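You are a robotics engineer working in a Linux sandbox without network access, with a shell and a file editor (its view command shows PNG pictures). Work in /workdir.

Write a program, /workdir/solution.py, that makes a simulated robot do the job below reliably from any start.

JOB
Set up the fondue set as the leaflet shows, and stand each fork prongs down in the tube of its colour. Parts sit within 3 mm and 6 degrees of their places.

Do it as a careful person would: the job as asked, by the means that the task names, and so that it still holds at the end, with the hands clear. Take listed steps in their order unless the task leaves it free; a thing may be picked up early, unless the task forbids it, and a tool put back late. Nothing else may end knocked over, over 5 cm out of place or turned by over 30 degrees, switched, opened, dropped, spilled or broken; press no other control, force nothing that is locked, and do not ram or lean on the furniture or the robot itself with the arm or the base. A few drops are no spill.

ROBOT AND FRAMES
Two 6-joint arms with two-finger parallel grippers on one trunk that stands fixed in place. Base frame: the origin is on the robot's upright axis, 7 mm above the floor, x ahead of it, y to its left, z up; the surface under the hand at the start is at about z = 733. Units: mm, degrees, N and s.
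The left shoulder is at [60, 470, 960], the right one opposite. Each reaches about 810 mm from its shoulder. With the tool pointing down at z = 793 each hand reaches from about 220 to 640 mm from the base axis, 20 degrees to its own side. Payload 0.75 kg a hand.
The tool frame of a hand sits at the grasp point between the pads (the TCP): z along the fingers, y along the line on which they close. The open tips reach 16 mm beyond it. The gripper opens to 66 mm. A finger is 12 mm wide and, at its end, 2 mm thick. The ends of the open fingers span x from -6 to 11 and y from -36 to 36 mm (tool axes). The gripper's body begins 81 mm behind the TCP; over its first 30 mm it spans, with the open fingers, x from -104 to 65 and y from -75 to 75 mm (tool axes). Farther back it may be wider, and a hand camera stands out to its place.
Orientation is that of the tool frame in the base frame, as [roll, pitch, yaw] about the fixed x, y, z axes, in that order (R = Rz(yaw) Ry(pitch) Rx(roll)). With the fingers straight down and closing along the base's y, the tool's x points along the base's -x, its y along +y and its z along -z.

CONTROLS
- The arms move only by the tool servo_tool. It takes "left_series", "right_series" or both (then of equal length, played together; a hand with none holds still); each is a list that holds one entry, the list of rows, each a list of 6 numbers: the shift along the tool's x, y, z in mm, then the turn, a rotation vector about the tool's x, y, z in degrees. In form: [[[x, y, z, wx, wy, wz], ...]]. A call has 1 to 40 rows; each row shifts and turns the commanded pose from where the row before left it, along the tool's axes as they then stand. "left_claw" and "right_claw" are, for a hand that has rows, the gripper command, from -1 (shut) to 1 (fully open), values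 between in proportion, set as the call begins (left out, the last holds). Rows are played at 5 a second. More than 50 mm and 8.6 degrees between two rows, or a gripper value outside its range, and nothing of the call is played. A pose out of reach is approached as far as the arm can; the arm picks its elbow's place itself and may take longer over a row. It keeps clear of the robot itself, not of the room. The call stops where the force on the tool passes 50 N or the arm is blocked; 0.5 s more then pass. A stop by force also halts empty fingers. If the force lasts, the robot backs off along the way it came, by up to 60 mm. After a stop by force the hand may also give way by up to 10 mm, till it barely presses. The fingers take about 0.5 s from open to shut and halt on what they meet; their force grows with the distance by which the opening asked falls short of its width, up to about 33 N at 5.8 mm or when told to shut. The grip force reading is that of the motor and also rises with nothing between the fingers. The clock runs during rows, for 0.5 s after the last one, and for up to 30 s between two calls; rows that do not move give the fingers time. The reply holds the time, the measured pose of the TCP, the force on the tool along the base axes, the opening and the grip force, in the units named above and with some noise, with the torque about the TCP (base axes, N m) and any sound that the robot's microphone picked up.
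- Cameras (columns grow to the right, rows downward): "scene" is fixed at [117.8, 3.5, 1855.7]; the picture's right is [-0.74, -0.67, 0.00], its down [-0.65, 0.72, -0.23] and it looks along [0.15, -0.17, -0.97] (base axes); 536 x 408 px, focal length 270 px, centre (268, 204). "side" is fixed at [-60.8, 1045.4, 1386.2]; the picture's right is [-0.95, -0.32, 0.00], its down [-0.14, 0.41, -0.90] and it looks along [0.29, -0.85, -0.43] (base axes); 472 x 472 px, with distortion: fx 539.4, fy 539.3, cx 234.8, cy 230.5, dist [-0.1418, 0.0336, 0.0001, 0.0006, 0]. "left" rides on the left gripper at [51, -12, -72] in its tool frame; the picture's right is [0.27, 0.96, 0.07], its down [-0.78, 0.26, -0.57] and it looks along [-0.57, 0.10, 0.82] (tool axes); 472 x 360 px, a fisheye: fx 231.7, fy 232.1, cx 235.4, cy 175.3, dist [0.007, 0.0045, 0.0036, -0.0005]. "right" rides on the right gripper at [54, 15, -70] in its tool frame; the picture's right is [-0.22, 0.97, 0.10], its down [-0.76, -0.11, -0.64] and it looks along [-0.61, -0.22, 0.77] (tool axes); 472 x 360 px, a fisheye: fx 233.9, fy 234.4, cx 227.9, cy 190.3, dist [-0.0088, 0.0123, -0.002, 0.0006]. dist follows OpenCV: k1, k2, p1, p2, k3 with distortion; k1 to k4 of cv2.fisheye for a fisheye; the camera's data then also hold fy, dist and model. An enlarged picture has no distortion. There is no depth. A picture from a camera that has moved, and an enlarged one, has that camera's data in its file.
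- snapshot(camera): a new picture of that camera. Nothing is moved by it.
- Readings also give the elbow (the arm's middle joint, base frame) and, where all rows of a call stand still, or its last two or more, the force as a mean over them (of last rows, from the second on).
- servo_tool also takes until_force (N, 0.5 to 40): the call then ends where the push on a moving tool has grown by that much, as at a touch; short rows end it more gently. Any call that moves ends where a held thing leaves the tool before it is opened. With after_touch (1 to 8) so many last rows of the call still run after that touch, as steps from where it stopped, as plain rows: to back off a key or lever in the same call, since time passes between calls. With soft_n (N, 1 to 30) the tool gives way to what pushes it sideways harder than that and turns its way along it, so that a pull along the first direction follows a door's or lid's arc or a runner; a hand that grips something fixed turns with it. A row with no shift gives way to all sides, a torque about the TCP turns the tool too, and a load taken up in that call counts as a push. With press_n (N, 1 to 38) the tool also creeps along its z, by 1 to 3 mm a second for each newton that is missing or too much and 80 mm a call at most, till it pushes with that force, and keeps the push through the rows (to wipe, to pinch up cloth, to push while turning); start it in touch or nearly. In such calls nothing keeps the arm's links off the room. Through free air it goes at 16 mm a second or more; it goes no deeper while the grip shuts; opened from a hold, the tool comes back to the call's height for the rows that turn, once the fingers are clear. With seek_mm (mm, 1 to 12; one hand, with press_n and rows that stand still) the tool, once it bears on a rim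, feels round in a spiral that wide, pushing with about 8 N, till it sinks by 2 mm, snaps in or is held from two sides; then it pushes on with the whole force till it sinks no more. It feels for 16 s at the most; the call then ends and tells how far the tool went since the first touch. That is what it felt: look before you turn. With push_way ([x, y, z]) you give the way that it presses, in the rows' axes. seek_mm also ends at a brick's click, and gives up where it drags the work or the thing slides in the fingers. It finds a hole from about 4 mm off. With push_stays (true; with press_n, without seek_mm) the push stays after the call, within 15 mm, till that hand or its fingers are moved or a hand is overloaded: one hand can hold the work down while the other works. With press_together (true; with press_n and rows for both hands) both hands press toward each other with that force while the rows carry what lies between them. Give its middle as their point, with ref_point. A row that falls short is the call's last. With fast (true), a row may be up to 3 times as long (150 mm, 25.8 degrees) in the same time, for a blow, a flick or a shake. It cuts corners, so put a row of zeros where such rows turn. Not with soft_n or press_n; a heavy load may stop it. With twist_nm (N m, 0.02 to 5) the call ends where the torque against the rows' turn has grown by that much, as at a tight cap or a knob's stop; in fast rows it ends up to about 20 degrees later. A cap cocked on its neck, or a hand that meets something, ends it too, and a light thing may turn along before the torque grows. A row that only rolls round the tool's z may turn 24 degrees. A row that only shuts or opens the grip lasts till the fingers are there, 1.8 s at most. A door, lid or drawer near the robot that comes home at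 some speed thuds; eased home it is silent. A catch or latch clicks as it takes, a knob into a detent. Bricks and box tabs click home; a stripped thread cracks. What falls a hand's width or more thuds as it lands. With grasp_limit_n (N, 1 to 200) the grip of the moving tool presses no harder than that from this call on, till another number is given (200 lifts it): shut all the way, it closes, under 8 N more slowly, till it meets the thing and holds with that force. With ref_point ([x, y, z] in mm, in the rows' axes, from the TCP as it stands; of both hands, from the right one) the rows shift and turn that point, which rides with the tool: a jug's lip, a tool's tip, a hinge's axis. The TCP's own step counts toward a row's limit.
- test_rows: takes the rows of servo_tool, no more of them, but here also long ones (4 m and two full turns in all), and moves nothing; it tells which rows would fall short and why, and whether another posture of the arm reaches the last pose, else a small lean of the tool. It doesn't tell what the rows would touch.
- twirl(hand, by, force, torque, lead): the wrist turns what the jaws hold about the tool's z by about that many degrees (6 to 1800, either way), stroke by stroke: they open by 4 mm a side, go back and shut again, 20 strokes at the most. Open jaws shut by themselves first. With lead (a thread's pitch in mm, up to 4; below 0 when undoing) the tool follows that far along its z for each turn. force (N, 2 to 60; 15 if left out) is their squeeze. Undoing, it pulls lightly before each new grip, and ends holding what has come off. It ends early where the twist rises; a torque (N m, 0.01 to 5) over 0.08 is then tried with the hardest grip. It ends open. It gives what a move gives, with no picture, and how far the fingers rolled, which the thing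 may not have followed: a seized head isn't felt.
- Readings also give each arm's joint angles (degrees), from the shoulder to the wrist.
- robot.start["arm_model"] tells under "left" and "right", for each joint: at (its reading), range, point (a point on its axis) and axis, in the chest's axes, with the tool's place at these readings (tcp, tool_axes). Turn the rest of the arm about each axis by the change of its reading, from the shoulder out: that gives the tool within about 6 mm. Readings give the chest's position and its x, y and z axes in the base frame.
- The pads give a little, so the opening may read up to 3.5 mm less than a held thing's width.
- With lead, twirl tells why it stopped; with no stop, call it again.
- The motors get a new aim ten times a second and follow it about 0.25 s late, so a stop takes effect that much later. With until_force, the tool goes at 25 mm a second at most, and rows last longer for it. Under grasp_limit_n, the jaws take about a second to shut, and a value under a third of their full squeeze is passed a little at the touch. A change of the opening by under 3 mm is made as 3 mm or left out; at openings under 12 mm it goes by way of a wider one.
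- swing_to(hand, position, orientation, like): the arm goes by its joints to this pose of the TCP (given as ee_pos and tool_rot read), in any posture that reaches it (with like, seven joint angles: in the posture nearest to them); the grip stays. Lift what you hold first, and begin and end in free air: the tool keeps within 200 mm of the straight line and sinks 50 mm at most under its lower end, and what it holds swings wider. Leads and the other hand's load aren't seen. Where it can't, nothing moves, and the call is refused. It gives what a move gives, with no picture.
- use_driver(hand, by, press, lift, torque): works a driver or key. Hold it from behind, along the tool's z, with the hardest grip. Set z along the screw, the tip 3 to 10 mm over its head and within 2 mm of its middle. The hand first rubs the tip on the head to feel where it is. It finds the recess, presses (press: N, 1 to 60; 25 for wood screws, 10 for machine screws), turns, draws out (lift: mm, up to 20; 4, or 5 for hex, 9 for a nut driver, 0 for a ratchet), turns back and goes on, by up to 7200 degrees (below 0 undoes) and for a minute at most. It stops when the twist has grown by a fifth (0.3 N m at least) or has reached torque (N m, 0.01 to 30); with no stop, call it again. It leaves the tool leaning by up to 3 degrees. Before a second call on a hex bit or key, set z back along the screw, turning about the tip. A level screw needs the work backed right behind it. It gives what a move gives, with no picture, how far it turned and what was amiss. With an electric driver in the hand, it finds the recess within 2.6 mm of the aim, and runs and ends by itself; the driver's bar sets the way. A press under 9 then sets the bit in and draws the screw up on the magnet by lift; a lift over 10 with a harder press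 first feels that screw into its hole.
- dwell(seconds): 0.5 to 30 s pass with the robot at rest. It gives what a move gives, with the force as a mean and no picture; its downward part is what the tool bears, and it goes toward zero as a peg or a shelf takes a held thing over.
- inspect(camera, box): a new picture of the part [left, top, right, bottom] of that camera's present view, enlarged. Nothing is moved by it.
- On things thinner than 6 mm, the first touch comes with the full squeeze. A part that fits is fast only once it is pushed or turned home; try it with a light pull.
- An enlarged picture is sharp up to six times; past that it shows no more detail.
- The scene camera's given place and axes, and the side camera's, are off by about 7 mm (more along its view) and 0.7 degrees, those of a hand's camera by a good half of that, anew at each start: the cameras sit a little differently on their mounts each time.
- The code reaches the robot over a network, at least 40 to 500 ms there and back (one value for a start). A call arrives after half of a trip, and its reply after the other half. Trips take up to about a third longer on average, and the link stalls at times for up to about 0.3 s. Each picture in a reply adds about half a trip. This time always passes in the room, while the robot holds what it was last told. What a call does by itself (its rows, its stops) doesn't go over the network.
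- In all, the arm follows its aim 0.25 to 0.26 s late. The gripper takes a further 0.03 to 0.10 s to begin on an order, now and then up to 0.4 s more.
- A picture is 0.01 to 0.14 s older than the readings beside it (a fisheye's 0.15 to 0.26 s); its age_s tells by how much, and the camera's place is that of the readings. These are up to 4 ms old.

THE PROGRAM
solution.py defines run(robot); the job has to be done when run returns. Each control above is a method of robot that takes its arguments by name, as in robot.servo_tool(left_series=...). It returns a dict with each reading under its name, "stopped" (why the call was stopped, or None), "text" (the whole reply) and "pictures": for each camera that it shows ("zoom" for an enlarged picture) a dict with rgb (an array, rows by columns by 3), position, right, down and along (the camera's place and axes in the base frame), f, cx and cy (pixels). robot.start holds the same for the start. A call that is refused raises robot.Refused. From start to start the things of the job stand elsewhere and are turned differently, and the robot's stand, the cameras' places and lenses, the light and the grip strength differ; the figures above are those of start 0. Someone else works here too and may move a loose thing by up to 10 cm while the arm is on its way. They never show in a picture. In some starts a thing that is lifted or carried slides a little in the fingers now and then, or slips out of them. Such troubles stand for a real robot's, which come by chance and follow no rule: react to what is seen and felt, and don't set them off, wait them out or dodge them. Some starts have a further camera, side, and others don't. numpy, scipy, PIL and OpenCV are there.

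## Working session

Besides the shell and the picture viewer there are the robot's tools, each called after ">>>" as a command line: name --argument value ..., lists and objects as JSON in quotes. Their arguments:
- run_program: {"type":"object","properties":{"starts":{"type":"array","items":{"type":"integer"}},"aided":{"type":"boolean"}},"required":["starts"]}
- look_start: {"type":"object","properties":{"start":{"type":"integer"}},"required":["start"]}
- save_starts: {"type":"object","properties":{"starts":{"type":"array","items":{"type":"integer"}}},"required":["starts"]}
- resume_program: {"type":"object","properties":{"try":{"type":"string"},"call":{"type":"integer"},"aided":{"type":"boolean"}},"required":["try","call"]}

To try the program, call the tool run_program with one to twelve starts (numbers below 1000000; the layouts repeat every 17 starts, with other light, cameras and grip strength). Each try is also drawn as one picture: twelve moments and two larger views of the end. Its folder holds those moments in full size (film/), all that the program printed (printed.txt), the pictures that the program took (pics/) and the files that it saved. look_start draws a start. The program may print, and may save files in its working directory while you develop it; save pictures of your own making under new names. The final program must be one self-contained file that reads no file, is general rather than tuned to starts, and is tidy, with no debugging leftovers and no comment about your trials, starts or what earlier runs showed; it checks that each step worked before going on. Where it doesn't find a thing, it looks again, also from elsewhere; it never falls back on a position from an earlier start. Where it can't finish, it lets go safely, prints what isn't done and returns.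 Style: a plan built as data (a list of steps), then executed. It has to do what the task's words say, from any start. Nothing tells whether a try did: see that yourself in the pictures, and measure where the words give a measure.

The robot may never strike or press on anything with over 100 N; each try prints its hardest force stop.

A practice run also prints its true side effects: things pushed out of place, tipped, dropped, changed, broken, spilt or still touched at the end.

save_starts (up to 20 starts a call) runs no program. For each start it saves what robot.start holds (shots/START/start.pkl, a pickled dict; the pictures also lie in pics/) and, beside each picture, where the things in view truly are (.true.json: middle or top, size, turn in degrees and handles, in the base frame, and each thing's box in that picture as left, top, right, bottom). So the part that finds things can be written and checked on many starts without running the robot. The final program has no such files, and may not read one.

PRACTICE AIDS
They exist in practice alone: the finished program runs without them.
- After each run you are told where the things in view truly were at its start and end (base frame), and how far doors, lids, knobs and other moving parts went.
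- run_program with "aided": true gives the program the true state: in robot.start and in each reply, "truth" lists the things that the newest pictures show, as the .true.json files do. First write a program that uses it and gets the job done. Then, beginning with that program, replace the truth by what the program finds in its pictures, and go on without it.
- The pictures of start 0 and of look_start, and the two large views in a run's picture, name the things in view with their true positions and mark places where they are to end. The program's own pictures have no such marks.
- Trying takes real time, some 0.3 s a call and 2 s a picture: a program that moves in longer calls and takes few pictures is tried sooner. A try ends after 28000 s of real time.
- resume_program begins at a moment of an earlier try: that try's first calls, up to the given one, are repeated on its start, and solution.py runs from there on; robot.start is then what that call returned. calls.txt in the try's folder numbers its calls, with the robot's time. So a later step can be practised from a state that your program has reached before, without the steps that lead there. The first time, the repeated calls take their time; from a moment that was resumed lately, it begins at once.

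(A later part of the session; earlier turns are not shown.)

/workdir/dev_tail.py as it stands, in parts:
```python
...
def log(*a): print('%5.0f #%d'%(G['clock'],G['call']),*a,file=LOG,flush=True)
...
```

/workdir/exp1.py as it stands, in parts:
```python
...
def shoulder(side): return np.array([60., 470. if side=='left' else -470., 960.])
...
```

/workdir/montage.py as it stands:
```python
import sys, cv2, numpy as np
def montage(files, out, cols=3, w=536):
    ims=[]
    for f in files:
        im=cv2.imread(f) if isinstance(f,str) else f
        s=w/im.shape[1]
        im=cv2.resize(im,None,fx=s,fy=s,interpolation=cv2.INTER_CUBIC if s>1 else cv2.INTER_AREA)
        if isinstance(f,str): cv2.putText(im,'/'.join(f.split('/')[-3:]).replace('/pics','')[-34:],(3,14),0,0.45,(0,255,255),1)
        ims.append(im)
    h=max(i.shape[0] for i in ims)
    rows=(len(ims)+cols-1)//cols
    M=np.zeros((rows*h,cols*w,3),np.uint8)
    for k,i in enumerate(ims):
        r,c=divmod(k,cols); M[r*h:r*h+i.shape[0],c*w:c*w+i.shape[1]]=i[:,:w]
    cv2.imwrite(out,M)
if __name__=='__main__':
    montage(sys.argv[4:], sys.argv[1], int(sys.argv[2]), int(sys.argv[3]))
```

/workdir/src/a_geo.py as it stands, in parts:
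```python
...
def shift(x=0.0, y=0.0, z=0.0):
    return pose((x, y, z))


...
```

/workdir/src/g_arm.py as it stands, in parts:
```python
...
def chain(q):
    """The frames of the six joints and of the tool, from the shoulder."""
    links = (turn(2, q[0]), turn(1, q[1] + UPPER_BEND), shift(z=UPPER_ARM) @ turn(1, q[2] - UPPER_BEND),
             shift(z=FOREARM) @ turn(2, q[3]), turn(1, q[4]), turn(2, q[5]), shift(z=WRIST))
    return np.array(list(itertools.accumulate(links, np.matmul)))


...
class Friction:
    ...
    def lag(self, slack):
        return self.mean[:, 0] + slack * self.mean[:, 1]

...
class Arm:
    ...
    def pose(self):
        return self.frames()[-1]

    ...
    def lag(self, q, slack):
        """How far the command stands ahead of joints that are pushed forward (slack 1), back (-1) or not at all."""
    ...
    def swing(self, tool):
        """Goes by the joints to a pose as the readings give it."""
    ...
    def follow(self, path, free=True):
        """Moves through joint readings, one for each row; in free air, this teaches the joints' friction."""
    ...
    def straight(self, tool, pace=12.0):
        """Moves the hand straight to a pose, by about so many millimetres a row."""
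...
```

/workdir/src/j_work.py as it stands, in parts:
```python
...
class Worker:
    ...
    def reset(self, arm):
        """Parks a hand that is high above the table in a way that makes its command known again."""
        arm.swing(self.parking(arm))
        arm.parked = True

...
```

```bash
cd /workdir && cat src/h_world.py src/e_belief.py
```

```text
# ---------------------------------------------------------------------------
# The world: all things, and looking at them
# ---------------------------------------------------------------------------

@dataclass
class Shot:
    """A picture, the frame of its camera, and the arm that carries the camera."""
    image: Image
    camera: Frame
    arm: Arm = None

    @property
    def back(self):
        """The base frame in the picture's axes."""
        return inverse(self.camera.pose @ self.image.turned)


def upright_at(place, point):
    """Level axes at a point of a thing that has this pose, in the thing's own frame."""
    return inverse(place) @ shift(*apply(place, point))


class World:
    def __init__(self, robot):
        self.robot, self.belief = robot, Belief()
        self.table = Frame(self.belief, None, shift(z=733), loose((0, 0, 8, 0.03, 0.03, 0)))
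        self.overview = robot.start["pictures"]["scene"]
        self.overhead = Frame(self.belief, None, camera_pose(self.overview), loose((7, 7, 12, 0.7, 0.7, 0.7)))
        self.arms = [Arm(robot, self.belief, side) for side in ("right", "left")]
        self.things = [Thing(self.belief, kind) for kind in (SLAB, LEAFLET, POT, RING, REST, BLOCK, COVER, CUP, TIN)]
        (self.slab, self.leaflet, self.pot, self.ring, self.rest, self.block,
         self.cover, self.cup, self.tin) = self.things
        self.forks = [Thing(self.belief, FORK, colour) for colour in COLOURS]
        self.legs = [Thing(self.belief, LEG) for _ in SOCKETS]
        self.things += self.forks + self.legs

    def others(self, thing=None):
        return [other for other in self.things if other.located and other is not thing]

    def other_arm(self, arm):
        return next(other for other in self.arms if other is not arm)

    def screens(self, shot, thing):
        """All that may hide a thing in a picture."""
        back = shot.back
        screens = [(other.shape, back @ other.pose, 0.8) for other in self.others(thing)]
        for arm in self.arms:
            if arm is shot.arm:
                screens.append((whole_fingers(round(arm.opening)), back @ arm.hand.pose, 0.5))
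            elif not arm.parked:
                screens += [(shape, back @ place, 2.0) for shape, place in arm.body()]
        return screens

    def absorb(self, shot, thing, fit):
        self.belief.absorb(thing, shot.camera, shot.image.turned @ fit.at, fit.information, fit.pull)

    def measure(self, shot, thing, jolt=None, news=True, margin=0.04):
        """Fits a thing to a picture; a jolt is how it may have been shifted, which has to fit better by a margin.
        A good fit is taken in if it shows such a shift, or if the view is a new one."""
        screens, expected = self.screens(shot, thing), shot.back @ thing.pose
        covariance = self.belief.doubt(thing, shot.camera)

        def best_fit(doubt):
            return max((Sighting(shot.image, shape, screens).fit(expected, doubt)
                        for shape in (thing.shape, *thing.kind.variants)), key=lambda fit: fit.score)

        fit = best_fit(covariance)
        if jolt is not None:
            shifted = best_fit(covariance + jolt)
            margin += 25 / max(shifted.length, 1) if thing is self.slab else 0
            lowest = apply(inverse(shot.back @ self.table.pose) @ shifted.at, thing.kind.points)[:, 2].min()
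            if (shifted.good and shifted.score > fit.score + margin and lowest > -5
                    and shifted.length > max(0.6 * fit.length, 25)):
                thing.loosen(jolt)
                fit, news, covariance = shifted, True, covariance + jolt
        if fit.good and thing.kind.has_handle:
            # A round body fits however it is turned, so its handle is sought to both sides.
            sighting, twist = Sighting(shot.image, thing.shape, screens), loose((0, 0, 0, 0, 0, 8))
            turned = max((sighting.settle(fit.at @ turn(2, angle), expected, covariance + twist, 2.5)
                          for angle in (-12, -8, -4, 4, 8, 12)), key=lambda fit: fit.score)
            if (turned.score - fit.score) * fit.length > 15 and turned.length > fit.length - 15:
                thing.loosen(twist)
                fit, news = turned, True
        if fit.good and news:
            self.absorb(shot, thing, fit)
        return fit

    def settle(self):
        """Lets the arms come to rest, since a picture is older than the readings beside it."""
        if not all(arm.settled for arm in self.arms):
            reply = self.robot.dwell(seconds=0.5)
            for arm in self.arms:
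                arm.note(reply)
                arm.settled = True

    def shots(self, arm, points, most=2, widest=220):
        """Enlarged pictures from a hand's camera that cover the points."""
        self.settle()
        size, pixels = np.array(arm.lens["rgb"].shape[1::-1]), arm.fisheye(points)
        pixels = pixels[((pixels > 0) & (pixels < size)).all(1) & (np.linalg.norm(pixels - size / 2, axis=1) < 215)]
        groups = [pixels] if len(pixels) else []
        while 0 < len(groups) < most and np.ptp(groups[0], axis=0).max() > widest:
            along = groups[0][:, np.ptp(groups[0], axis=0).argmax()]
            first = along < (along.min() + along.max()) / 2
            groups = sorted([groups[0][first], groups[0][~first], *groups[1:]], key=lambda g: -np.ptp(g, axis=0).max())
        found = []
        for group in groups:
            half = np.clip(np.ptp(group, axis=0).max() / 2 + 12, 50, widest / 2 + 20)
            middle = np.clip((group.min(0) + group.max(0)) / 2, half, size - half)
            found.append(self.enlarge(arm, [*(middle - half), *(middle + half)]))
        return found

    def zoom(self, arm, box):
        picture = self.robot.inspect(camera=arm.side, box=[float(side) for side in box])["pictures"]["zoom"]
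        arm.note_tool(camera_pose(picture) @ inverse(arm.camera.nominal))
        return picture

    def enlarge(self, arm, box):
        return Shot(Image(self.zoom(arm, box)), arm.camera, arm)

    def look(self, arm, points, things, most=2):
        """Measures things (each with its jolt) round the points; returns the most telling fit of each."""
        shots = self.shots(arm, points, most)
        return {thing: max([self.measure(shot, thing, jolt) for shot in shots] or [Fit(HERE)],
                           key=lambda fit: (fit.good, fit.length)) for thing, jolt in things}

    def top_shot(self):
        """The table from the overhead camera."""
        height = self.table.pose[2, 3]
        whole = self.robot.snapshot(camera="scene")["pictures"]["scene"]
        tiles = [self.robot.inspect(camera="scene", box=box)["pictures"]["zoom"] for box in tile_boxes(whole, height)]
        return Shot(join_tiles(whole, tiles, self.overhead.pose, height), self.overhead)

    def top_shot_by(self, arm):
        """The table as far as a hand's camera sees it."""
        self.settle()
        size = np.array(arm.lens["rgb"].shape[1::-1])
        corners = [size * (x, y) for x in (0.08, 0.44) for y in (0.03, 0.49)]
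        tiles = [self.zoom(arm, [*corner, *(corner + 0.48 * size)]) for corner in corners]
        return Shot(join_tiles(tiles[0], tiles[1:], arm.camera.pose, self.table.pose[2, 3]), arm.camera, arm)

    def still_there(self, thing):
        fit = self.measure(self.top_shot(), thing, news=False)
        return fit.good or fit.hidden

    def survey(self):
        """Checks from above that the things are where they are believed to be, and searches for the others."""
        shot = self.top_shot()
        for thing in self.others():
            fit = self.measure(shot, thing, news=False)
            if thing.parent is self.table or thing.parent is self.slab and fit.length > 600:
                fit = self.measure(shot, thing, self.nudge(thing), False, 0.2 if thing.seated else 0.06)
            gone = thing.parent is self.table and not (fit.good or fit.hidden)
            if gone or thing.misses_at(thing.pose) > 1:
                thing.parent = None
        self.search(shot, self.things)
        return shot

    def search(self, shot, things):
        lost = [thing for thing in things if thing.parent is None]
        search = TopSearch(shot.image) if lost else None
        for thing in lost:
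            if thing.kind is LEG and self.block.located and not thing.missed:
                thing.put(self.block, BLOCK_HOLES[self.legs.index(thing)], loose((0.4, 0.4, 0.3, 1, 1, 0)))
            else:
                self.find(shot, search, thing)

    def nudge(self, thing, distance=5.0, angle=5.0):
        """The covariance of a push along the table."""
        lying = tilt_of(thing.pose) > 45
        return loose((distance, distance, 0, 0, 0, angle if thing.kind.period or lying else 0),
                     upright_at(thing.pose, thing.shape.middle * lying))

    def grey(self, shot):
        """The tone of the slab's top."""
        spots = [[x, y, 15] for x in range(30, 90, 10) for y in range(-80, 81, 10)]
        tones = shot.image.colours(apply(shot.back @ self.slab.pose, spots)) if self.slab.located else []
        return np.median(tones, 0) if len(tones) else np.zeros(3)

    def weights(self, shot, search, thing):
        """How likely it is, from what else lies there and from the colour, that the anchor is over each cell."""
        cells = search.cells.reshape(-1, 3)
        weights = np.ones(len(cells))
        if thing is self.rest:
            weights *= np.linalg.norm(cells - self.ring.local[:3, 3], axis=1) < 30 if self.ring.located else 0
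        else:
            eye = inverse(shot.back)[:3, 3]
            for other in self.others(thing):
                back = inverse(other.pose)
                covered = other.shape.hides(apply(back @ self.table.pose, cells), apply(back, eye), 0.0)
                weights[covered] *= 0.6 if other in (self.slab, self.rest) else 0.2
        if thing is self.leaflet and self.slab.located:
            weights *= cells[:, 0] > self.slab.local[0, 3] - 50
        if thing.colour:
            pixels = shot.image.pixels(apply(shot.back @ self.table.pose, search.cells + [0, 0, 12]))
            tones = cv2.remap(shot.image.smooth(1.5), pixels.astype(np.float32), None, cv2.INTER_LINEAR)
            weights *= likeness(tones, self.grey(shot), thing.colour).ravel()
        return weights.reshape(search.cells.shape[:2])

    def find(self, shot, search, thing):
        """Searches the table for a thing and gives it its place."""
        kind, table = thing.kind, shot.back @ self.table.pose
        sighting = Sighting(shot.image, thing.shape, self.screens(shot, thing))
        weights = self.weights(shot, search, thing)
        pitch, fits = max(2.0, 170 / (kind.shape.radius + norm(kind.anchor - kind.shape.middle))), []
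        for rest in kind.rests:
            period = kind.period if tilt_of(rest) < 45 else 360
            yaws = yaw_of(thing.local) + np.arange(-period / 2, period / 2 or 1, pitch)
            if kind is LEAFLET:
                yaws = np.arange(-135, -45, pitch)
            for place in search.candidates(table, kind, rest, yaws, weights, 4):
                sigma = (25 if kind is LEAFLET else 2.5, 2.5, 8, 0.5, 0.5, pitch if period else 0)
                about = HERE if kind is LEAFLET else upright_at(place, kind.anchor)
                fits.append((sighting.fit(table @ place, loose(sigma, about)), place, period))
        for fit, place, _ in fits:
            fit.score *= 0.8 ** thing.misses_at(self.table.pose @ place) * (fit.length > 1.5 * kind.shape.radius)
        fit, place, period = max(fits, key=lambda entry: entry[0].score, default=(Fit(HERE), HERE, 0))
        if fit.good:
            lifted, sigma = self.footing(thing, place)
            thing.put(self.table, lifted, loose((40, 40, *sigma, 20 if period else 0), upright_at(place, kind.anchor)))
            self.absorb(shot, thing, fit)

    def footing(self, thing, place):
        """The pose of a thing on what lies under it, and the doubt about its height and its tilt."""
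        if thing is self.leaflet:
            return place, (3, 2, 2)
        if thing is self.ring and (not self.rest.located or gap(self.rest.local, place)[0] < 25):
            return shift(z=12) @ place, (0.3, 0.2, 0.2)
        points = apply(self.table.pose @ place, thing.kind.points)
        touched = [other for other in self.others(thing) if thing.kind.mass
                   and other.shape.distance(apply(inverse(other.pose), points)).min() < -4]
        return (shift(z=10) @ place, (8, 8, 8)) if touched else (place, (0.2, 0.15, 0.15))

    def tube_colours(self, shot):
        """The tube that belongs to each colour."""
        rim = [polar(8.2, angle, 72)[:3, 3] for angle in range(0, 360, 20)]
        tones = [shot.image.colours(apply(shot.back @ self.slab.pose @ tube, rim)) for tube in TUBES]
        shades = np.array([chroma(np.median(t, 0) - self.grey(shot)) if len(t) else np.zeros(2) for t in tones])
        order = max(itertools.permutations(range(len(TUBES))),
                    key=lambda order: (shades[list(order)] * list(COLOURS.values())).sum())
        return {colour: TUBES[k] for colour, k in zip(COLOURS, order)}


# ---------------------------------------------------------------------------
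# What is believed about every pose, and how surely
# ---------------------------------------------------------------------------

class Belief:
    """A Kalman filter over small corrections to all frames."""

    def __init__(self):
        self.mean, self.covariance = np.zeros(0), np.zeros((0, 0))

    def allot(self, count):
        first = len(self.mean)
        self.mean, self.covariance = np.pad(self.mean, (0, count)), np.pad(self.covariance, (0, count))
        return slice(first, first + count)

    def fade(self, index, covariance, keep=0.0):
        """Keeps this share of what is known about these corrections; the rest is drawn anew."""
        self.mean[index] *= keep
        self.covariance[index, :] *= keep
        self.covariance[:, index] *= keep
        self.covariance[index, index] += (1 - keep ** 2) * covariance

    @staticmethod
    def link(frame, other):
        """How the corrections move a frame against another, along the axes of the first."""
        return adjoint(inverse(frame.pose)) @ (frame.slopes() - other.slopes())

    def doubt(self, frame, other):
        link = self.link(frame, other)
        return link @ self.covariance @ link.T

    def absorb(self, frame, other, at, information, pull=np.zeros(6)):
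        """Takes in a measurement which says that the frame has the pose at in the other frame."""
        prior = self.mean.copy()
        for _ in range(3):
            link = self.link(frame, other)
            off = unstep(inverse(other.pose @ at) @ frame.pose) + link @ (prior - self.mean)
            spill = self.covariance @ link.T
            gain = spill @ np.linalg.inv(np.eye(6) + information @ link @ spill)
            self.mean = prior + gain @ (pull - information @ off)
        self.covariance -= gain @ information @ spill.T
        self.covariance = (self.covariance + self.covariance.T) / 2


class Frame:
    """A pose within a parent frame (or the base frame), with its correction in the belief."""

    def __init__(self, belief, parent=None, local=HERE, covariance=np.zeros((6, 6))):
        self.belief, self.index = belief, belief.allot(6)
        self.put(parent, local, covariance)

    def put(self, parent, local, covariance):
        self.parent, self.nominal = parent, local
        self.belief.fade(self.index, covariance)

    def loosen(self, covariance):
        self.belief.covariance[self.index, self.index] += covariance

    @property
    def local(self):
        return self.nominal @ step(self.belief.mean[self.index])

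    @property
    def pose(self):
        return self.parent.pose @ self.local if self.parent else self.local

    def slopes(self):
        slopes = self.parent.slopes() if self.parent else np.zeros((6, len(self.belief.mean)))
        slopes[:, self.index] += adjoint(self.pose)
        return slopes


class Thing(Frame):
    """A part or an obstacle. It has no parent for as long as its place isn't known."""

    def __init__(self, belief, kind, colour=None):
        super().__init__(belief)
        self.kind, self.colour = kind, colour
        self.name = f"{colour} {kind.name}" if colour else kind.name
        self.seated = False
        self.missed = []        # the places at which it was sought in vain

    def misses_at(self, place):
        return sum(norm(apply(place, self.shape.middle) - spot) < 12 for spot in self.missed)

    def lose(self):
        self.missed, self.parent, self.seated = [self.middle], None, False

    @property
    def located(self):
        return self.parent.located if isinstance(self.parent, Thing) else self.parent is not None

    @property
    def shape(self):
        return self.kind.shape

    @property
    def middle(self):
        return apply(self.pose, self.shape.middle)
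```

```bash
cd /workdir && cat src/d_view.py; python3 montage.py m.png 4 380 runs/032_start28/o23[7-9].jpg runs/032_start28/o240.jpg
```

```text
# ---------------------------------------------------------------------------
# Pictures: projecting edges into them and measuring where the edges lie
# ---------------------------------------------------------------------------

def camera_pose(picture):
    axes = np.c_[picture["right"], picture["down"], picture["along"]]
    u, _, v = np.linalg.svd(axes)
    return pose(picture["position"], u @ v)


class Image:
    """A picture without distortion; its axes may be turned against those of its camera."""

    def __init__(self, picture, turned=np.eye(4)):
        self.rgb = np.ascontiguousarray(picture["rgb"])
        self.f = float(picture["f"])
        self.centre = np.array([picture["cx"], picture["cy"]], float) - 0.5
        self.turned = turned
        self.size = np.array(self.rgb.shape[1::-1])
        self.tones = np.log(self.rgb.astype(np.float32) + 30)
        self.blurred = {}

    def smooth(self, sigma):
        if sigma not in self.blurred:
            self.blurred[sigma] = cv2.GaussianBlur(self.tones, (0, 0), sigma)
        return self.blurred[sigma]

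    def maps(self):
        return edge_maps(self.smooth(0.8), 1)

    def pixels(self, points):
        return points[..., :2] / np.maximum(points[..., 2:], 1e-3) * self.f + self.centre

    def contains(self, pixels, border=2):
        return ((pixels >= border) & (pixels <= self.size - 1 - border)).all(-1)

    def colours(self, points):
        pixels = self.pixels(points)
        x, y = np.round(pixels[self.contains(pixels)]).astype(int).T
        return self.tones[y, x]

    def normals(self, points, tangents):
        """Unit normals of the projected edges, and the pixels that a millimetre of edge covers."""
        along = (tangents[:, :2] - points[:, :2] / points[:, 2:] * tangents[:, 2:]) / points[:, 2:] * self.f
        length = np.linalg.norm(along, axis=1)
        return np.c_[-along[:, 1], along[:, 0]] / np.maximum(length, 1e-9)[:, None], length

    def edges_across(self, pixels, normals, reach, blur, keep=4):
        """The offsets along each normal at which edges lie, and their strengths from 0 to 1."""
        stride = max(0.5, 0.6 * blur)
        offsets = np.arange(-math.ceil(reach / stride) - 2, math.ceil(reach / stride) + 3) * stride
        tangents = np.c_[normals[:, 1], -normals[:, 0]]
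        line = pixels[:, None] + offsets[None, :, None] * normals[:, None]
        side = 1.2 * blur * tangents[:, None]
        strips = [cv2.remap(self.smooth(blur), (line + k * side).astype(np.float32), None, cv2.INTER_CUBIC,
                            borderMode=cv2.BORDER_REPLICATE) for k in (-1, 0, 1)]
        across = np.linalg.norm(np.gradient(sum(strips) / 3, stride, axis=1), axis=2)
        along = np.linalg.norm(strips[2] - strips[0], axis=2) / (2.4 * blur)
        before, here, after = across[:, :-2], across[:, 1:-1], across[:, 2:]
        contrast = (np.maximum(here - 1.5 * along[:, 1:-1], 0) * math.hypot(blur, 0.8)) ** 2
        strength = contrast / (contrast + 0.05 ** 2) * (0.7 + 0.3 * contrast / (contrast + 0.2 ** 2))
        strength *= (here > before) & (here >= after) & self.contains(line[:, 1:-1], 1)
        peak = offsets[1:-1] + stride * 0.5 * (before - after) / np.minimum(before - 2 * here + after, -1e-9)
        best = np.argsort(-strength * np.exp(-0.5 * (offsets[1:-1] / reach) ** 2), axis=1)[:, :keep]
        strength = np.take_along_axis(strength, best, 1)
        return np.where(strength > 0, np.take_along_axis(peak, best, 1), 0), strength


DIRECTIONS = 12     # of edges
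SEEN = 0.38         # the share of its edges by which a thing counts as seen


def edge_maps(tones, slack):
    """For each edge direction, how well each pixel serves as such an edge, at half the picture's size."""
    gx, gy = cv2.Scharr(tones, -1, 1, 0, scale=1 / 32), cv2.Scharr(tones, -1, 0, 1, scale=1 / 32)
    xx, yy, xy = (sum(cv2.split(product)) for product in (gx * gx, gy * gy, gx * gy))
    power = np.hypot(xx - yy, 2 * xy)
    angle = 0.5 * np.arctan2(2 * xy, xx - yy)
    ridge = power / (cv2.dilate(power, np.ones((3, 3))) + 1e-9)
    strength = 255 * power / (power + 0.04 ** 2) * ridge
    kernel = cv2.getStructuringElement(cv2.MORPH_ELLIPSE, (2 * slack + 1,) * 2)
    maps = []
    for k in range(DIRECTIONS):
        fit = np.cos(angle - np.float32(k * np.pi / DIRECTIONS)) ** 2
        fit *= fit * fit
        single = cv2.dilate((strength * fit * fit).astype(np.uint8), kernel)
        maps.append(cv2.GaussianBlur(single, (0, 0), 1.2)[::2, ::2].astype(np.uint16))
    return maps


def match_edges(maps, pixels, normals, low, size):
    """The mean edge response of at most 250 points, shifted from low on in steps of two pixels."""
    total = np.zeros(size[::-1], np.uint16)
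    bins = np.round(np.arctan2(normals[:, 1], normals[:, 0]) / np.pi * DIRECTIONS).astype(int) % DIRECTIONS
    height, width = maps[0].shape
    for (x, y), k in zip(np.round((pixels + low) / 2).astype(int).tolist(), bins.tolist()):
        x0, y0, x1, y1 = max(x, 0), max(y, 0), min(x + size[0], width), min(y + size[1], height)
        if x0 < x1 and y0 < y1:
            total[y0 - y:y1 - y, x0 - x:x1 - x] += maps[k][y0:y1, x0:x1]
    return total.astype(np.float32) / (255 * max(len(pixels), 1))


def peaks(response, count, radius):
    """The highest cells of a map that lie this far apart, each with its value."""
    found = []
    for _ in range(count):
        row, column = map(int, np.unravel_index(response.argmax(), response.shape))
        found.append(((row, column), float(response[row, column])))
        cv2.circle(response, (column, row), radius, -1.0, -1)
    return found


def some(count, most):
    return np.unique(np.linspace(0, count - 1, min(count, most)).astype(int))


@dataclass
class Fit:
    """A shape's pose in the axes of a picture, and what the edges tell about a step from there."""
    at: np.ndarray
    score: float = 0.0
    length: float = 0.0
    information: np.ndarray = None
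    pull: np.ndarray = None

    @property
    def good(self):
        return self.score > SEEN

    @property
    def hidden(self):
        """Whether too little of the shape would show to tell anything."""
        return self.length < 40


class Sighting:
    """One shape in one picture, behind the shapes that may hide it (each with its pose and a margin)."""

    def __init__(self, image, shape, screens=()):
        self.image, self.shape, self.screens = image, shape, screens

    def scale(self, at):
        """Pixels per millimetre."""
        return self.image.f / max(apply(at, self.shape.middle)[2], 60.0)

    def edges(self, at, pitch=4.0):
        """The visible edge points, their tangents, edge numbers, and the share of pitch that each covers."""
        eye, spacing = inverse(at)[:3, 3], pitch / self.scale(at)
        points, tangents, numbers = self.shape.outline(eye, spacing)
        seen = apply(at, points)
        keep = np.flatnonzero((seen[:, 2] > 15) & self.image.contains(self.image.pixels(seen)))
        keep = keep[~self.shape.hides(points[keep], eye)]
        for shape, place, margin in self.screens:
            back = inverse(place)
            keep = keep[~shape.hides(apply(back, seen[keep]), back[:3, 3], margin)]
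        stretch = self.image.normals(seen[keep], tangents[keep] @ at[:3, :3].T)[1]
        return points[keep], tangents[keep], numbers[keep], np.minimum(1, stretch * spacing / pitch)

    def slopes(self, at, points, tangents):
        """The edge points' pixels and normals, and how a step of the shape moves them along the normals."""
        seen = apply(at, points)
        normals = self.image.normals(seen, tangents @ at[:3, :3].T)[0]
        slope = np.c_[normals, -(normals * seen[:, :2]).sum(1) / seen[:, 2]] * self.image.f / seen[:, 2:] @ at[:3, :3]
        return self.image.pixels(seen), normals, np.c_[slope, np.radians(np.cross(points, slope))]

    def fit(self, expected, covariance, tries=5):
        """The best fit among the poses that the covariance allows."""
        points, tangents, _, cover = self.edges(expected, 8.0)
        if cover.sum() < 5:
            return Fit(expected)
        slopes = self.slopes(expected, points, tangents)[2]
        doubt = float(np.sqrt(np.percentile(((slopes @ covariance) * slopes).sum(1), 98)))
        if doubt < 2.5:
            return self.settle(expected, expected, covariance, doubt + 0.7)
        starts = self.guesses(expected, covariance, points[cover > 0.4], tangents[cover > 0.4],
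                              tries if doubt < 25 else 2 * tries)
        fits = [self.settle(start, expected, covariance, 3.5) for start in starts]
        surprise = [self.surprise(fit, expected, covariance) for fit in fits]
        return max(zip(fits, surprise), key=lambda pair: pair[0].score - 0.003 * pair[1])[0]

    @staticmethod
    def surprise(fit, expected, covariance):
        off = unstep(inverse(expected) @ fit.at)
        return float(off @ np.linalg.solve(covariance + 0.1 ** 2 * np.eye(6), off))

    def guesses(self, expected, covariance, points, tangents, keep):
        """Poses drawn from the covariance, each slid over the picture to where its edges match best."""
        if len(points) < 5:
            return [expected]
        chosen = some(len(points), 160)
        points, tangents, image = points[chosen], tangents[chosen], self.image
        middle = points[np.argmin(np.linalg.norm(points - points.mean(0), axis=1))]
        seen = apply(expected, middle)
        across = np.c_[np.eye(2), -seen[:2] / seen[2]] * image.f / seen[2] @ expected[:3, :3]
        moves = np.c_[across, np.radians(np.cross(middle, across))]
        spot = moves @ covariance @ moves.T + 2.0 * np.eye(2)
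        gain = covariance @ moves.T @ np.linalg.inv(spot)
        values, vectors = np.linalg.eigh(covariance - gain @ moves @ covariance)
        root = vectors * np.sqrt(np.maximum(values, 0))
        bend = np.sqrt(np.percentile(((self.slopes(expected, points, tangents)[2] @ root) ** 2).sum(1), 90))
        draws = np.random.default_rng(0).normal(size=(int(np.clip(2 * bend ** 2, 1, 150)), 6))
        draws[0] = 0
        reach = 2 * np.ceil(np.clip(1.7 * np.sqrt(np.diag(spot)), 2, 90)).astype(int)
        shifts = np.stack(np.meshgrid(*(np.arange(-r, r + 1, 2) for r in reach)), -1)
        penalty = 0.004 * ((shifts @ np.linalg.inv(spot)) * shifts).sum(-1)
        found = []
        for draw in draws:
            at = expected @ step(root @ draw)
            pixels, normals, _ = self.slopes(at, points, tangents)
            response = match_edges(image.maps, pixels, normals, -reach, tuple(reach + 1)) - penalty
            for peak, value in peaks(response, 4, 3):
                found.append((value - 0.002 * draw @ draw, at, image.pixels(apply(at, middle)) + shifts[peak]))
        starts, traces = [], []
        for _, at, aim in sorted(found, key=lambda entry: -entry[0])[:4 * keep]:
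            for _ in range(3):
                at = at @ step(gain @ (aim - image.pixels(apply(at, middle))))
            pixels, normals, _ = self.slopes(at, points, tangents)
            if all(np.percentile(np.abs(((pixels - other) * normals).sum(1)), 80) > 2.5 for other in traces):
                starts.append(at)
                traces.append(pixels)
        return starts[:keep]

    def settle(self, at, expected, covariance, slack):
        """Draws the shape onto the edges near it, with a tolerance in pixels that shrinks by rounds."""
        finest = max(0.9, 0.25 * self.scale(at))
        rounds = [s for s in slack * 0.65 ** np.arange(6) if s > 1.1 * finest] + [finest] * 2
        for sigma in rounds:
            points, tangents, numbers, cover = self.edges(at)
            if cover.sum() < 8:
                return Fit(at)
            pixels, normals, slopes = self.slopes(at, points, tangents)
            offsets, strength = self.image.edges_across(pixels, normals, 2.5 * sigma + 1, 0.8)
            back, move = unstep(inverse(at) @ expected), np.zeros(6)
            for _ in range(4):
                near = strength * np.exp(-0.5 * ((offsets - (slopes @ move)[:, None]) / sigma) ** 2)
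                shares = near / (near.sum(1, keepdims=True) + 0.15) * cover[:, None]
                # The points of one edge share its errors, so a long edge counts for less than their sum.
                crowd = np.bincount(numbers, shares.sum(1))[numbers]
                weights = shares / ((0.6 * sigma) ** 2 + crowd * (0.25 * finest) ** 2)[:, None]
                information = slopes.T @ (slopes * weights.sum(1)[:, None])
                pull = slopes.T @ (weights * offsets).sum(1)
                move = back + covariance @ np.linalg.solve(np.eye(6) + information @ covariance,
                                                           pull - information @ back)
            at = at @ step(move)
        score = float(near.max(1) @ cover / cover.sum()) / self.shape.clarity
        return Fit(at, score, 4.0 * cover.sum() / self.scale(at), information, pull - information @ move)
```

View /workdir/m.png

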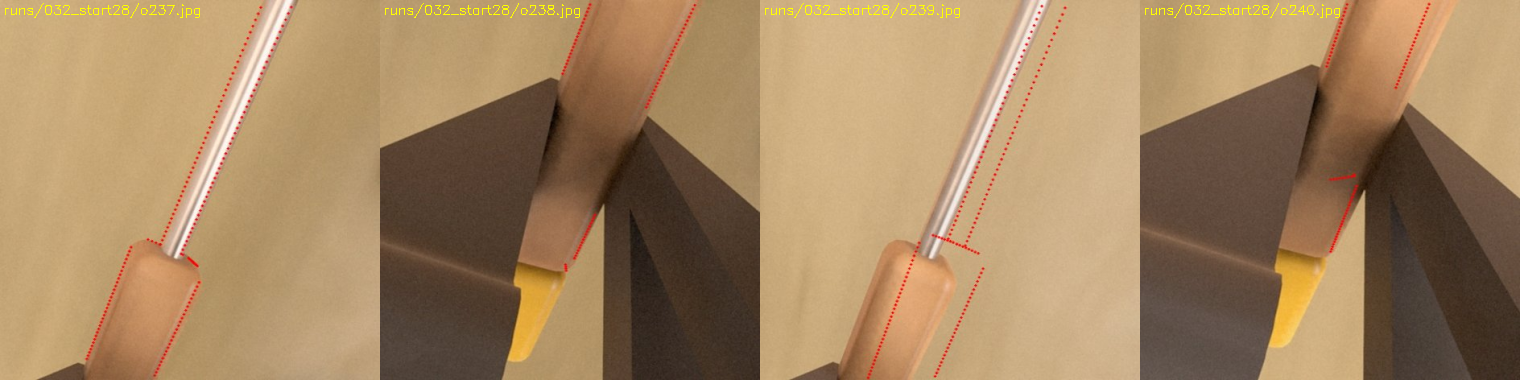

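```bash
cd /workdir && cat t_st.py; cat src/a_geo.py; ls runs/032_start28/pics | awk -F_ '$1>=895 && $1<=912' | head -20; ls runs/032_start28/pics | wc -l; ls runs/032_start28/pics | tail -4
```

```text
exec(open('dev.py').read())
def load(run,call):
    st=pickle.load(open(f'runs/{run}/start.pkl','rb'))
    class R: start=st; Refused=KeyError
    k=Worker(R); w=k.world; S=pickle.load(open(f'runs/{run}/state{call}.pkl','rb'))
    fr=[w.table,w.overhead]+w.things+[f for a in w.arms for f in(a.base,a.hand,a.camera)]
    for f,(p,n,s) in zip(fr,S['frames']):
        if not isinstance(f.parent,Arm): f.parent=None if p is None else fr[p]
        f.nominal=n; f.seated=s
    w.belief.mean,w.belief.covariance=S['mean'],S['cov']; k.planner.ground=S['ground']
    for a,d in zip(w.arms,S['arms']): a.joints,a.opening,a.claw,a.parked=d['joints'],d['opening'],d['claw'],d['parked']; a.held=None if d['held'] is None else fr[d['held']]
    return k,w
"""Sets up the fondue set as its leaflet shows and stands the forks in their tubes.

Every part is a small solid model. The edges of these models are fitted to the pictures, and one
filter keeps the poses of the parts together with the errors of the cameras and of the arms.
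"""

import contextlib
import functools
import itertools
import math
from dataclasses import dataclass, field

import cv2
import numpy as np
from scipy.spatial.transform import Rotation

# ---------------------------------------------------------------------------
# Poses: 4 x 4 matrices, millimetres and degrees
# ---------------------------------------------------------------------------

UP = np.array([0.0, 0.0, 1.0])


def pose(position=(0, 0, 0), rotation=None):
    result = np.eye(4)
    result[:3, 3] = position
    if rotation is not None:
        result[:3, :3] = rotation
    return result


def turn(axis, degrees):
    """A rotation about the x (0), y (1) or z (2) axis, as a pose."""
    c, s = math.cos(math.radians(degrees)), math.sin(math.radians(degrees))
    i, j = (axis + 1) % 3, (axis + 2) % 3
    result = np.eye(4)
    result[i, i], result[i, j], result[j, i], result[j, j] = c, -s, s, c
    return result


def shift(x=0.0, y=0.0, z=0.0):
    return pose((x, y, z))


def flat(x, y, z, yaw):
    return shift(x, y, z) @ turn(2, yaw)


def inverse(t):
    return pose(-t[:3, :3].T @ t[:3, 3], t[:3, :3].T)


def apply(t, points):
    return np.asarray(points, float) @ t[:3, :3].T + t[:3, 3]


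def from_rotvec(degrees):
    return cv2.Rodrigues(np.radians(np.asarray(degrees, float)))[0]


def to_rotvec(rotation):
    return np.degrees(Rotation.from_matrix(rotation[:3, :3]).as_rotvec())


def step(vector):
    """The pose given by a shift and a rotation vector."""
    return pose(vector[:3], from_rotvec(vector[3:]))


def unstep(t):
    return np.r_[t[:3, 3], to_rotvec(t)]


def adjoint(t):
    """Carries a small step along the axes of t into the frame in which t is given."""
    result = np.zeros((6, 6))
    result[:3, :3] = result[3:, 3:] = t[:3, :3]
    result[:3, 3:] = np.radians(np.cross(t[:3, 3], t[:3, :3].T).T)
    return result


def loose(sigma, about=np.eye(4)):
    """The covariance of a pose that may be off by these amounts along and round the axes of about."""
    root = adjoint(about) * np.asarray(sigma, float)
    return root @ root.T


def yaw_of(t):
    return math.degrees(math.atan2(t[1, 0], t[0, 0]))


def tilt_of(t):
    return math.degrees(math.acos(np.clip(t[2, 2], -1, 1)))


def wrap(degrees, period=360.0):
    return (degrees + period / 2) % period - period / 2


def unit(vectors):
    vectors = np.asarray(vectors, float)
    return vectors / np.maximum(np.linalg.norm(vectors, axis=-1, keepdims=True), 1e-9)


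def norm(vector):
    return float(np.linalg.norm(vector))


def blend(a, b, share):
    """The pose that lies this share of the straight way from a to b."""
    rotation = a[:3, :3] @ from_rotvec(share * to_rotvec(a[:3, :3].T @ b[:3, :3]))
    return pose(a[:3, 3] + share * (b[:3, 3] - a[:3, 3]), rotation)


def gap(a, b):
    """Distance and angle between two poses."""
    return norm(a[:3, 3] - b[:3, 3]), norm(to_rotvec(a[:3, :3].T @ b[:3, :3]))


def polar(radius, degrees, z=0.0):
    return shift(radius * math.cos(math.radians(degrees)), radius * math.sin(math.radians(degrees)), z)
895_zoom.json
895_zoom.png
896_zoom.json
896_zoom.png
897_zoom.json
897_zoom.png
902_zoom.json
902_zoom.png
903_zoom.json
903_zoom.png
904_zoom.json
904_zoom.png
746
998_zoom.json
998_zoom.png
999_zoom.json
999_zoom.png
```

```bash
cd /workdir && cat src/c_parts.py
```

```text
# ---------------------------------------------------------------------------
# The parts of the set: their shapes, and the ways to grip them
# ---------------------------------------------------------------------------

HERE = np.eye(4)
FINGER_TIP, FINGER_MIDDLE, FINGER_HALF = 16.0, 3.0, 5.7
TIPS = np.array([FINGER_MIDDLE, 0, FINGER_TIP])
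WIDEST = 66.0


@dataclass
class Grasp:
    """The tool's pose in the part's frame, the width gripped, and the opening that passes over it."""
    at: np.ndarray
    width: float
    opening: float
    cost: float


def pinches(point, closing, down, width, opening, depth, leans, cost=0.0):
    """Grasps of a point that lean from the direction down, with the finger tips so deep beyond it."""
    found = []
    for y, lean in itertools.product((unit(closing), -unit(closing)), leans):
        slant = math.radians(min(abs(lean), 35))
        inset = (depth - FINGER_HALF * math.sin(slant)) / math.cos(slant)
        frame = pose(point, np.c_[np.cross(y, down), y, down])
        at = frame @ turn(1, lean) @ shift(-FINGER_MIDDLE, 0, inset - FINGER_TIP)
        found.append(Grasp(at, width, opening, cost + (lean / 40) ** 2))
    return found


def all_round(grasps, angles):
    return [Grasp(turn(2, a) @ g.at, g.width, g.opening, g.cost) for a in angles for g in grasps]


@dataclass
class Kind:
    name: str
    shape: Shape
    rests: tuple = (HERE,)      # the poses in which it lies on a table
    period: float = 360.0       # the turn about its z that leaves it as it was
    mass: float = 0.0
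    level: bool = True          # whether it is carried without being tipped
    anchor: tuple = (0, 0, 0)   # the point by which it is searched for
    slender: bool = False       # whether it is guided by a look at its foot, and may end turned any way
    has_handle: bool = False    # whether it is round but for a handle
    variants: tuple = ()        # other shapes that it may show in the same pose
    grasps: list = field(default_factory=list)

    def __post_init__(self):
        self.points = self.shape.surface(5.0)
        self.sole = 0.85 * self.points[self.points[:, 2] < 1.5]
        self.grips = np.array([grasp.at for grasp in self.grasps])
        pitch = self.period if self.period and not self.slender else 15
        self.turns = np.array([turn(2, angle) for angle in np.arange(0, 360, pitch)])


def burner_handle(z):
    return (Block((-2.8, -50.3, z - 1.5), (2.8, -34, z + 1.5), fillet=0.01),
            Block((-5.7, -88, z - 5.1), (5.7, -50.3, z + 5.1), fillet=2))


def fork_shape(angle):
    """A fork whose prongs are turned by this angle against the faces of its handle."""
    long, at = ((0, 4), (1, 5), (2, 6), (3, 7)), turn(2, angle)
    return Shape(Block((-6, -6, 180), (6, 6, 205), fillet=2), Block((-6, -6, 125), (6, 6, 180), fillet=2),
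                 Round(HERE, 38.5, 125, 2, edges="flank bottom"),
                 Wedge((26, -4.1, 4.1, -0.9, 0.9), (38.5, -2.2, 2.2, -0.9, 0.9), long, at),
                 Wedge((23.5, -1.4, 1.4, -0.9, 0.9), (26, -1.4, 1.4, -0.9, 0.9), ((0, 1), (2, 3)), at),
                 *[Wedge((0, 3.3, 3.7, -0.9, 0.9), (26, 1.25, 4.1, -0.9, 0.9), (*long, (1, 2)), at @ turn(2, half))
                   for half in (0, 180)], clarity=0.82)


def ring_pinches(depth, cost):
    """Grasps across the ring's band. Leaning fingers bite with one corner, and that is brought onto the x axis."""
    return [Grasp(turn(2, np.clip(12 * g.at[1, 2], -4, 4)) @ g.at, g.width, g.opening, g.cost)
            for g in pinches((64, 0, 2.5), X_AXIS, -UP, 28, 44, depth, FAR_LEANS, cost)]


X_AXIS, Y_AXIS = np.eye(3)[:2]
LEANS = (-40, -30, -20, -10, 0, 10, 20, 30, 40)
FAR_LEANS = (-56, -47, -38, -27, -14, 0, 14, 27, 38, 47, 56)
SEAT = shift(-45, 0, 15)
SOCKETS = [SEAT @ polar(66, angle) for angle in (90, 210, 330)]
TUBES = [shift(112, y, 15) for y in (-66, -22, 22, 66)]
BLOCK_HOLES = [shift(x, 0, 5) for x in (-42, 0, 42)]
FLOOR = shift(z=2)      # of the seat, the sockets and the tubes
POT_HANDLE = shift(-70, 0, 49.6) @ turn(1, -84.4)
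POT_WALL = turn(1, 3.6)[:3, :3]

SLAB = Kind("slab", Shape(
    Block((-140, -90, 0), (140, 90, 15)),
    Round(SEAT, 0, 6.3, 39, bore=35, edges="bore"), Round(SEAT, 6.3, 8, 39, bore=36.5, edges="top bore"),
    *[Round(at, 0, 23.9, 10, bore=6.3, edges="bore flank") for at in SOCKETS],
    *[Round(at, 23.9, 25, 10, bore=7.5, edges="top bore") for at in SOCKETS],
    *[Round(at, 0, 58, 7.8, bore=4.8, edges="flank") for at in TUBES],
    *[Round(at, 58, 70, 9.2, bore=4.8, edges="bottom flank bore") for at in TUBES],
    *[Round(at, 70, 72, 9.2, bore=7, edges="top bore") for at in TUBES]),
    grasps=[grasp for at, angle in itertools.product(SOCKETS, range(0, 180, 20))
            for grasp in pinches(apply(at, 15 * UP), turn(2, angle)[:3, 0], -UP, 20, 32, 7, LEANS,
                                 norm(at[:2, 3]) / 20)])

CUP = Kind("burner cup", Shape(
    Round(HERE, 1, 22, 34, bore=31.1), Round(HERE, 0, 4, 33, edges=""), *burner_handle(14.4)),
    mass=0.03, has_handle=True, grasps=pinches((0, -64, 14.4), X_AXIS, -UP, 11.4, 26, 9, LEANS)
    + all_round(pinches((32, 0, 17), X_AXIS, -UP, 4, 18, 6, LEANS, 1.0), range(-30, 211, 30)))

TIN = Kind("fuel tin", Shape(Round(HERE, 0, 28, 29.25), Round(HERE, 27, 28, 27.05, edges="top")),
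           period=0, mass=0.03, grasps=pinches((0, 0, 25), Y_AXIS, -UP, 59, WIDEST, 4.5, LEANS))

COVER = Kind("burner cover", Shape(
    Round(HERE, 0, 15, 34, bore=13), *[Round(polar(22, a), 14, 15, 3.35, edges="top") for a in range(0, 360, 45)],
    *burner_handle(9.5)),
    mass=0.02, has_handle=True, grasps=pinches((0, -64, 9.5), X_AXIS, -UP, 11.4, 26, 7.5, LEANS)
    + all_round(pinches((22.8, 0, 13), X_AXIS, -UP, 22, 33, 2.5, LEANS, 2.0), range(-45, 226, 45)))

LEG = Kind("stove leg", Shape(
    Round(HERE, 0, 80, 6), Round(HERE, 80, 87, 3.4, edges="flank"), Round(HERE, 87, 89, 3.4, 1.3, edges="top flank")),
    rests=(HERE, shift(z=6) @ turn(1, 90) @ shift(z=-44)), period=0, mass=0.02, level=False,
    grasps=pinches((0, 0, 68), Y_AXIS, -UP, 12, 26, 7, (-65, -50, -40, -30, -20, 20, 30, 40, 50, 65))
    + pinches((0, 0, 66), Y_AXIS, -X_AXIS, 12, 26, 4.5, (-45, -35, 35, 45), 2.0))

RING = Kind("iron ring", Shape(
    Round(HERE, 0, 5, 78, bore=50), *[Round(polar(66, a), 4, 5, 4, edges="top") for a in (90, 210, 330)]),
    period=120, mass=0.13, grasps=all_round(ring_pinches(7.5, 0.0) + ring_pinches(3.9, 1.0), (-15, 15, 45, 75)))

POT = Kind("caquelon", Shape(
    Round(HERE, 0, 7.3, 57, 60.7, edges="bottom flank"),
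    Round(HERE, 7.3, 29, 60.7, 71.8, bore=61.5, edges="flank top"),
    Round(HERE, 29, 63.6, 71.8, 74, bore=70.9, edges="top bore flank"),
    Round(POT_HANDLE, 3, 22.3, 5.9, edges="flank"), Round(POT_HANDLE, 22.3, 82.8, 8.9)),
    mass=0.21, has_handle=True,
    grasps=all_round(pinches((71.9, 0, 54), POT_WALL @ X_AXIS, POT_WALL @ -UP, 3, 24, 10, FAR_LEANS),
                     range(-135, 136, 15)))

FORK = Kind("fork", fork_shape(0), rests=(shift(z=6) @ turn(1, -90) @ shift(z=-102.5),), period=90, mass=0.01,
            level=False, anchor=(0, 0, 192.5), slender=True, variants=(fork_shape(90),),
            grasps=pinches((0, 0, 158), Y_AXIS, -X_AXIS, 12, 24, 4.3, range(-40, 41, 8))
            + pinches((0, 0, 150), Y_AXIS, -X_AXIS, 12, 22, 2, range(-30, 31, 10), 2.0))

BLOCK = Kind("leg block", Shape(Block((-62, -26, 0), (62, 26, 25))), period=180)

REST = Kind("wooden rest", Shape(
    Block((-40, -75, 0), (-30, 75, 12)), Block((30, -75, 0), (40, 75, 12)), Block((-30, -7, 0), (30, 7, 5))),
    period=180)

LEAFLET = Kind("leaflet", Shape(Block((-210, 0, -2), (210, 297, 0), turn(0, 62), fillet=0.01),
                                Block((59, 13, 0), (166, 82, 0.1), turn(0, 62), fillet=0.01)))

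# The forks' caps and the tubes' collars against grey, as logarithms: red over green, and yellow over blue.
COLOURS = {"red": (0.74, 0.5), "yellow": (0.04, 0.76), "green": (-0.45, 0.12), "blue": (-0.29, -0.52)}
```

```bash
cd /workdir && ls runs/032_start28/pics | awk -F_ '$1>=898 && $1<=925' | grep png | tr '\n' ' '; cat runs/032_start28/pics/902_zoom.json | head -c 700; echo; cat build.sh; cat devtools.py | head -60
```

```text
902_zoom.png 903_zoom.png 904_zoom.png 924_zoom.png 925_zoom.png {"position": [626.8, -273.7, 1057.8], "right": [0.8938, -0.3226, -0.3117], "down": [-0.4481, -0.6717, -0.5898], "along": [-0.019, 0.6668, -0.745], "f": 413.0, "cx": 286.6, "cy": 289.8, "age_s": 0.205}
#!/bin/bash
# build.sh            -> final program;  build.sh dev [extra.py] -> instrumented
cd /workdir
cat src/*.py > solution.py
if [ "$1" = dev ]; then cat devtools.py dev_tail.py $2 >> solution.py; fi
python3 -m py_compile solution.py && wc -l solution.py
NAMES={'slate slab':SLAB,'burner cup':CUP,'fuel paste tin':TIN,'burner cover':COVER,'iron ring':RING,'small caquelon':POT,'long fork':FORK,'leg block':BLOCK,'leaflet':LEAFLET,'wooden rest':REST,'stove leg':LEG}
CENTRE={'slab':(0,0,43.5),'burner cup':(0,-27,11),'burner cover':(0,-27,7.5),'fuel tin':(0,0,14),'iron ring':(0,0,2.5),'caquelon':(-39.3,0,33.5),'fork':(0,0,102.5),'leg block':(0,0,12.5),'wooden rest':(0,0,6),'stove leg':(0,0,44.5),'leaflet':(0,70,131)}
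def versus(thing,truth):
    c=apply(thing.pose,CENTRE[thing.kind.name]); T=[t for t in truth if NAMES.get(t['name']) is thing.kind]
    if not T: return None
    t=min(T,key=lambda t:norm(c-t['centre'])); return np.r_[c-t['centre'],wrap(yaw_of(thing.pose)-t['yaw'],thing.kind.period or 1e-9) if tilt_of(thing.pose)<45 else 0]
def draw(out,world,shot,thing,colour=(0,0,255),k=1):
    at=shot.back@thing.pose
    for u in shot.image.pixels(apply(at,Sighting(shot.image,thing.shape,world.screens(shot,thing)).edges(at,6)[0])): cv2.circle(out,tuple(np.round((u+.5)*k*8-4).astype(int).tolist()),8,colour,-1,cv2.LINE_AA,3)
```

```bash
cd /workdir && cat x_drag.py | head -30; ls runs/032_start28/film; python3 montage.py m.png 2 640 start0/pics/000_side.png runs/032_start28/film/$(ls runs/032_start28/film | tail -1)
```

```text
REACH=660
def experiment(robot):
    k=Worker(robot); w=k.world
    for _ in range(3):
        if attempt(k,k.prepare): break
    k.slides_left=2
    old=Arm.straight
    def st(arm,*a,**kw):
        old(arm,*a,**kw); log('F',G['reply'][arm.side+'_wrist_force'],[(t['centre'],t['yaw'],t['tilt']) for t in G['truth'] if t['name']=='slate slab'])
    Arm.straight=st
    log('slab',w.slab.pose[:3,3],yaw_of(w.slab.pose)); attempt(k,k.draw_in_slab); log('slab',w.slab.pose[:3,3],yaw_of(w.slab.pose))
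00_0s.png
01_61s.png
02_111s.png
03_177s.png
04_268s.png
05_404s.png
06_606s.png
07_725s.png
08_873s.png
09_1036s.png
10_1259s.png
11_1430s.png
```

View /workdir/m.png

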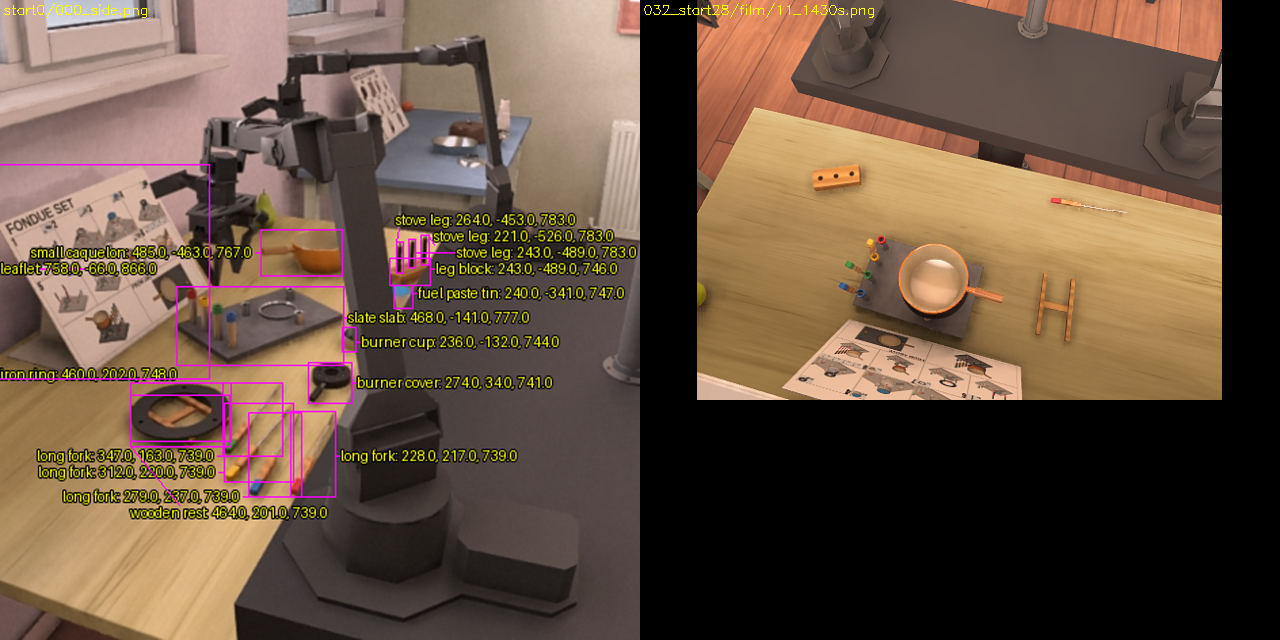

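```bash
cd /workdir && cp -r src src_bak9 && cat > x_sync.py <<'E'
def experiment(robot):
    k=Worker(robot); w=k.world; a=w.arms[1]
    k.reset(w.arms[0])
    def rep(n): log(n,'clock',G['clock'],'q',a.joints,'cmd-q',a.command-a.joints,'tool',a.hand.pose[:3,3],[l for l in G['reply']['text'].split('\n') if not l.startswith(('left_','right_','chest','clock'))],G['reply']['stopped'],[x for x in G['reply'] if not x.startswith(('left_','right_','chest'))])
    q0=np.array([-64.2,38.8,65.3,8.2,70.2,29.7]); q1=np.array([-78.6,36.5,97.3,52.2,47.9,-12.7])
    a.swing(a.shoulder@chain(q0)[-1]); rep('swing')
    a.follow(np.linspace(a.joints,q1,14)[1:],False); rep('go')
    a.follow(np.linspace(a.joints,q1,4)[1:],False); rep('go')
    a.follow(np.linspace(a.joints,q1,4)[1:],False); rep('go')
    for i in range(2):
        try: a.swing(a.shoulder@chain(a.joints+a.lag(a.joints,np.zeros(6)))[-1]); rep('swing in place')
        except robot.Refused as e: log('refused',e)
    a.follow(np.linspace(a.joints,q0,14)[1:],False); rep('back')
    q2=np.array([-35.7,33.5,97.8,1,47,50.2])
    a.follow(np.linspace(a.joints,q2-[0,15,0,0,-15,0],14)[1:],False); rep('over')
    for q in (q2-[0,15,0,0,-15,0],q2):
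        a.follow(np.linspace(a.joints,q,8)[1:],False); rep('low')
        for i in range(2):
            try: a.swing(a.shoulder@chain(a.joints+a.lag(a.joints,np.zeros(6)))[-1]); rep('swing in place')
            except robot.Refused as e: log('refused',e)
    a.straight(shift(z=60)@a.hand.pose); rep('up')
E
./build.sh dev x_sync.py
```

```text
2414 solution.py
```

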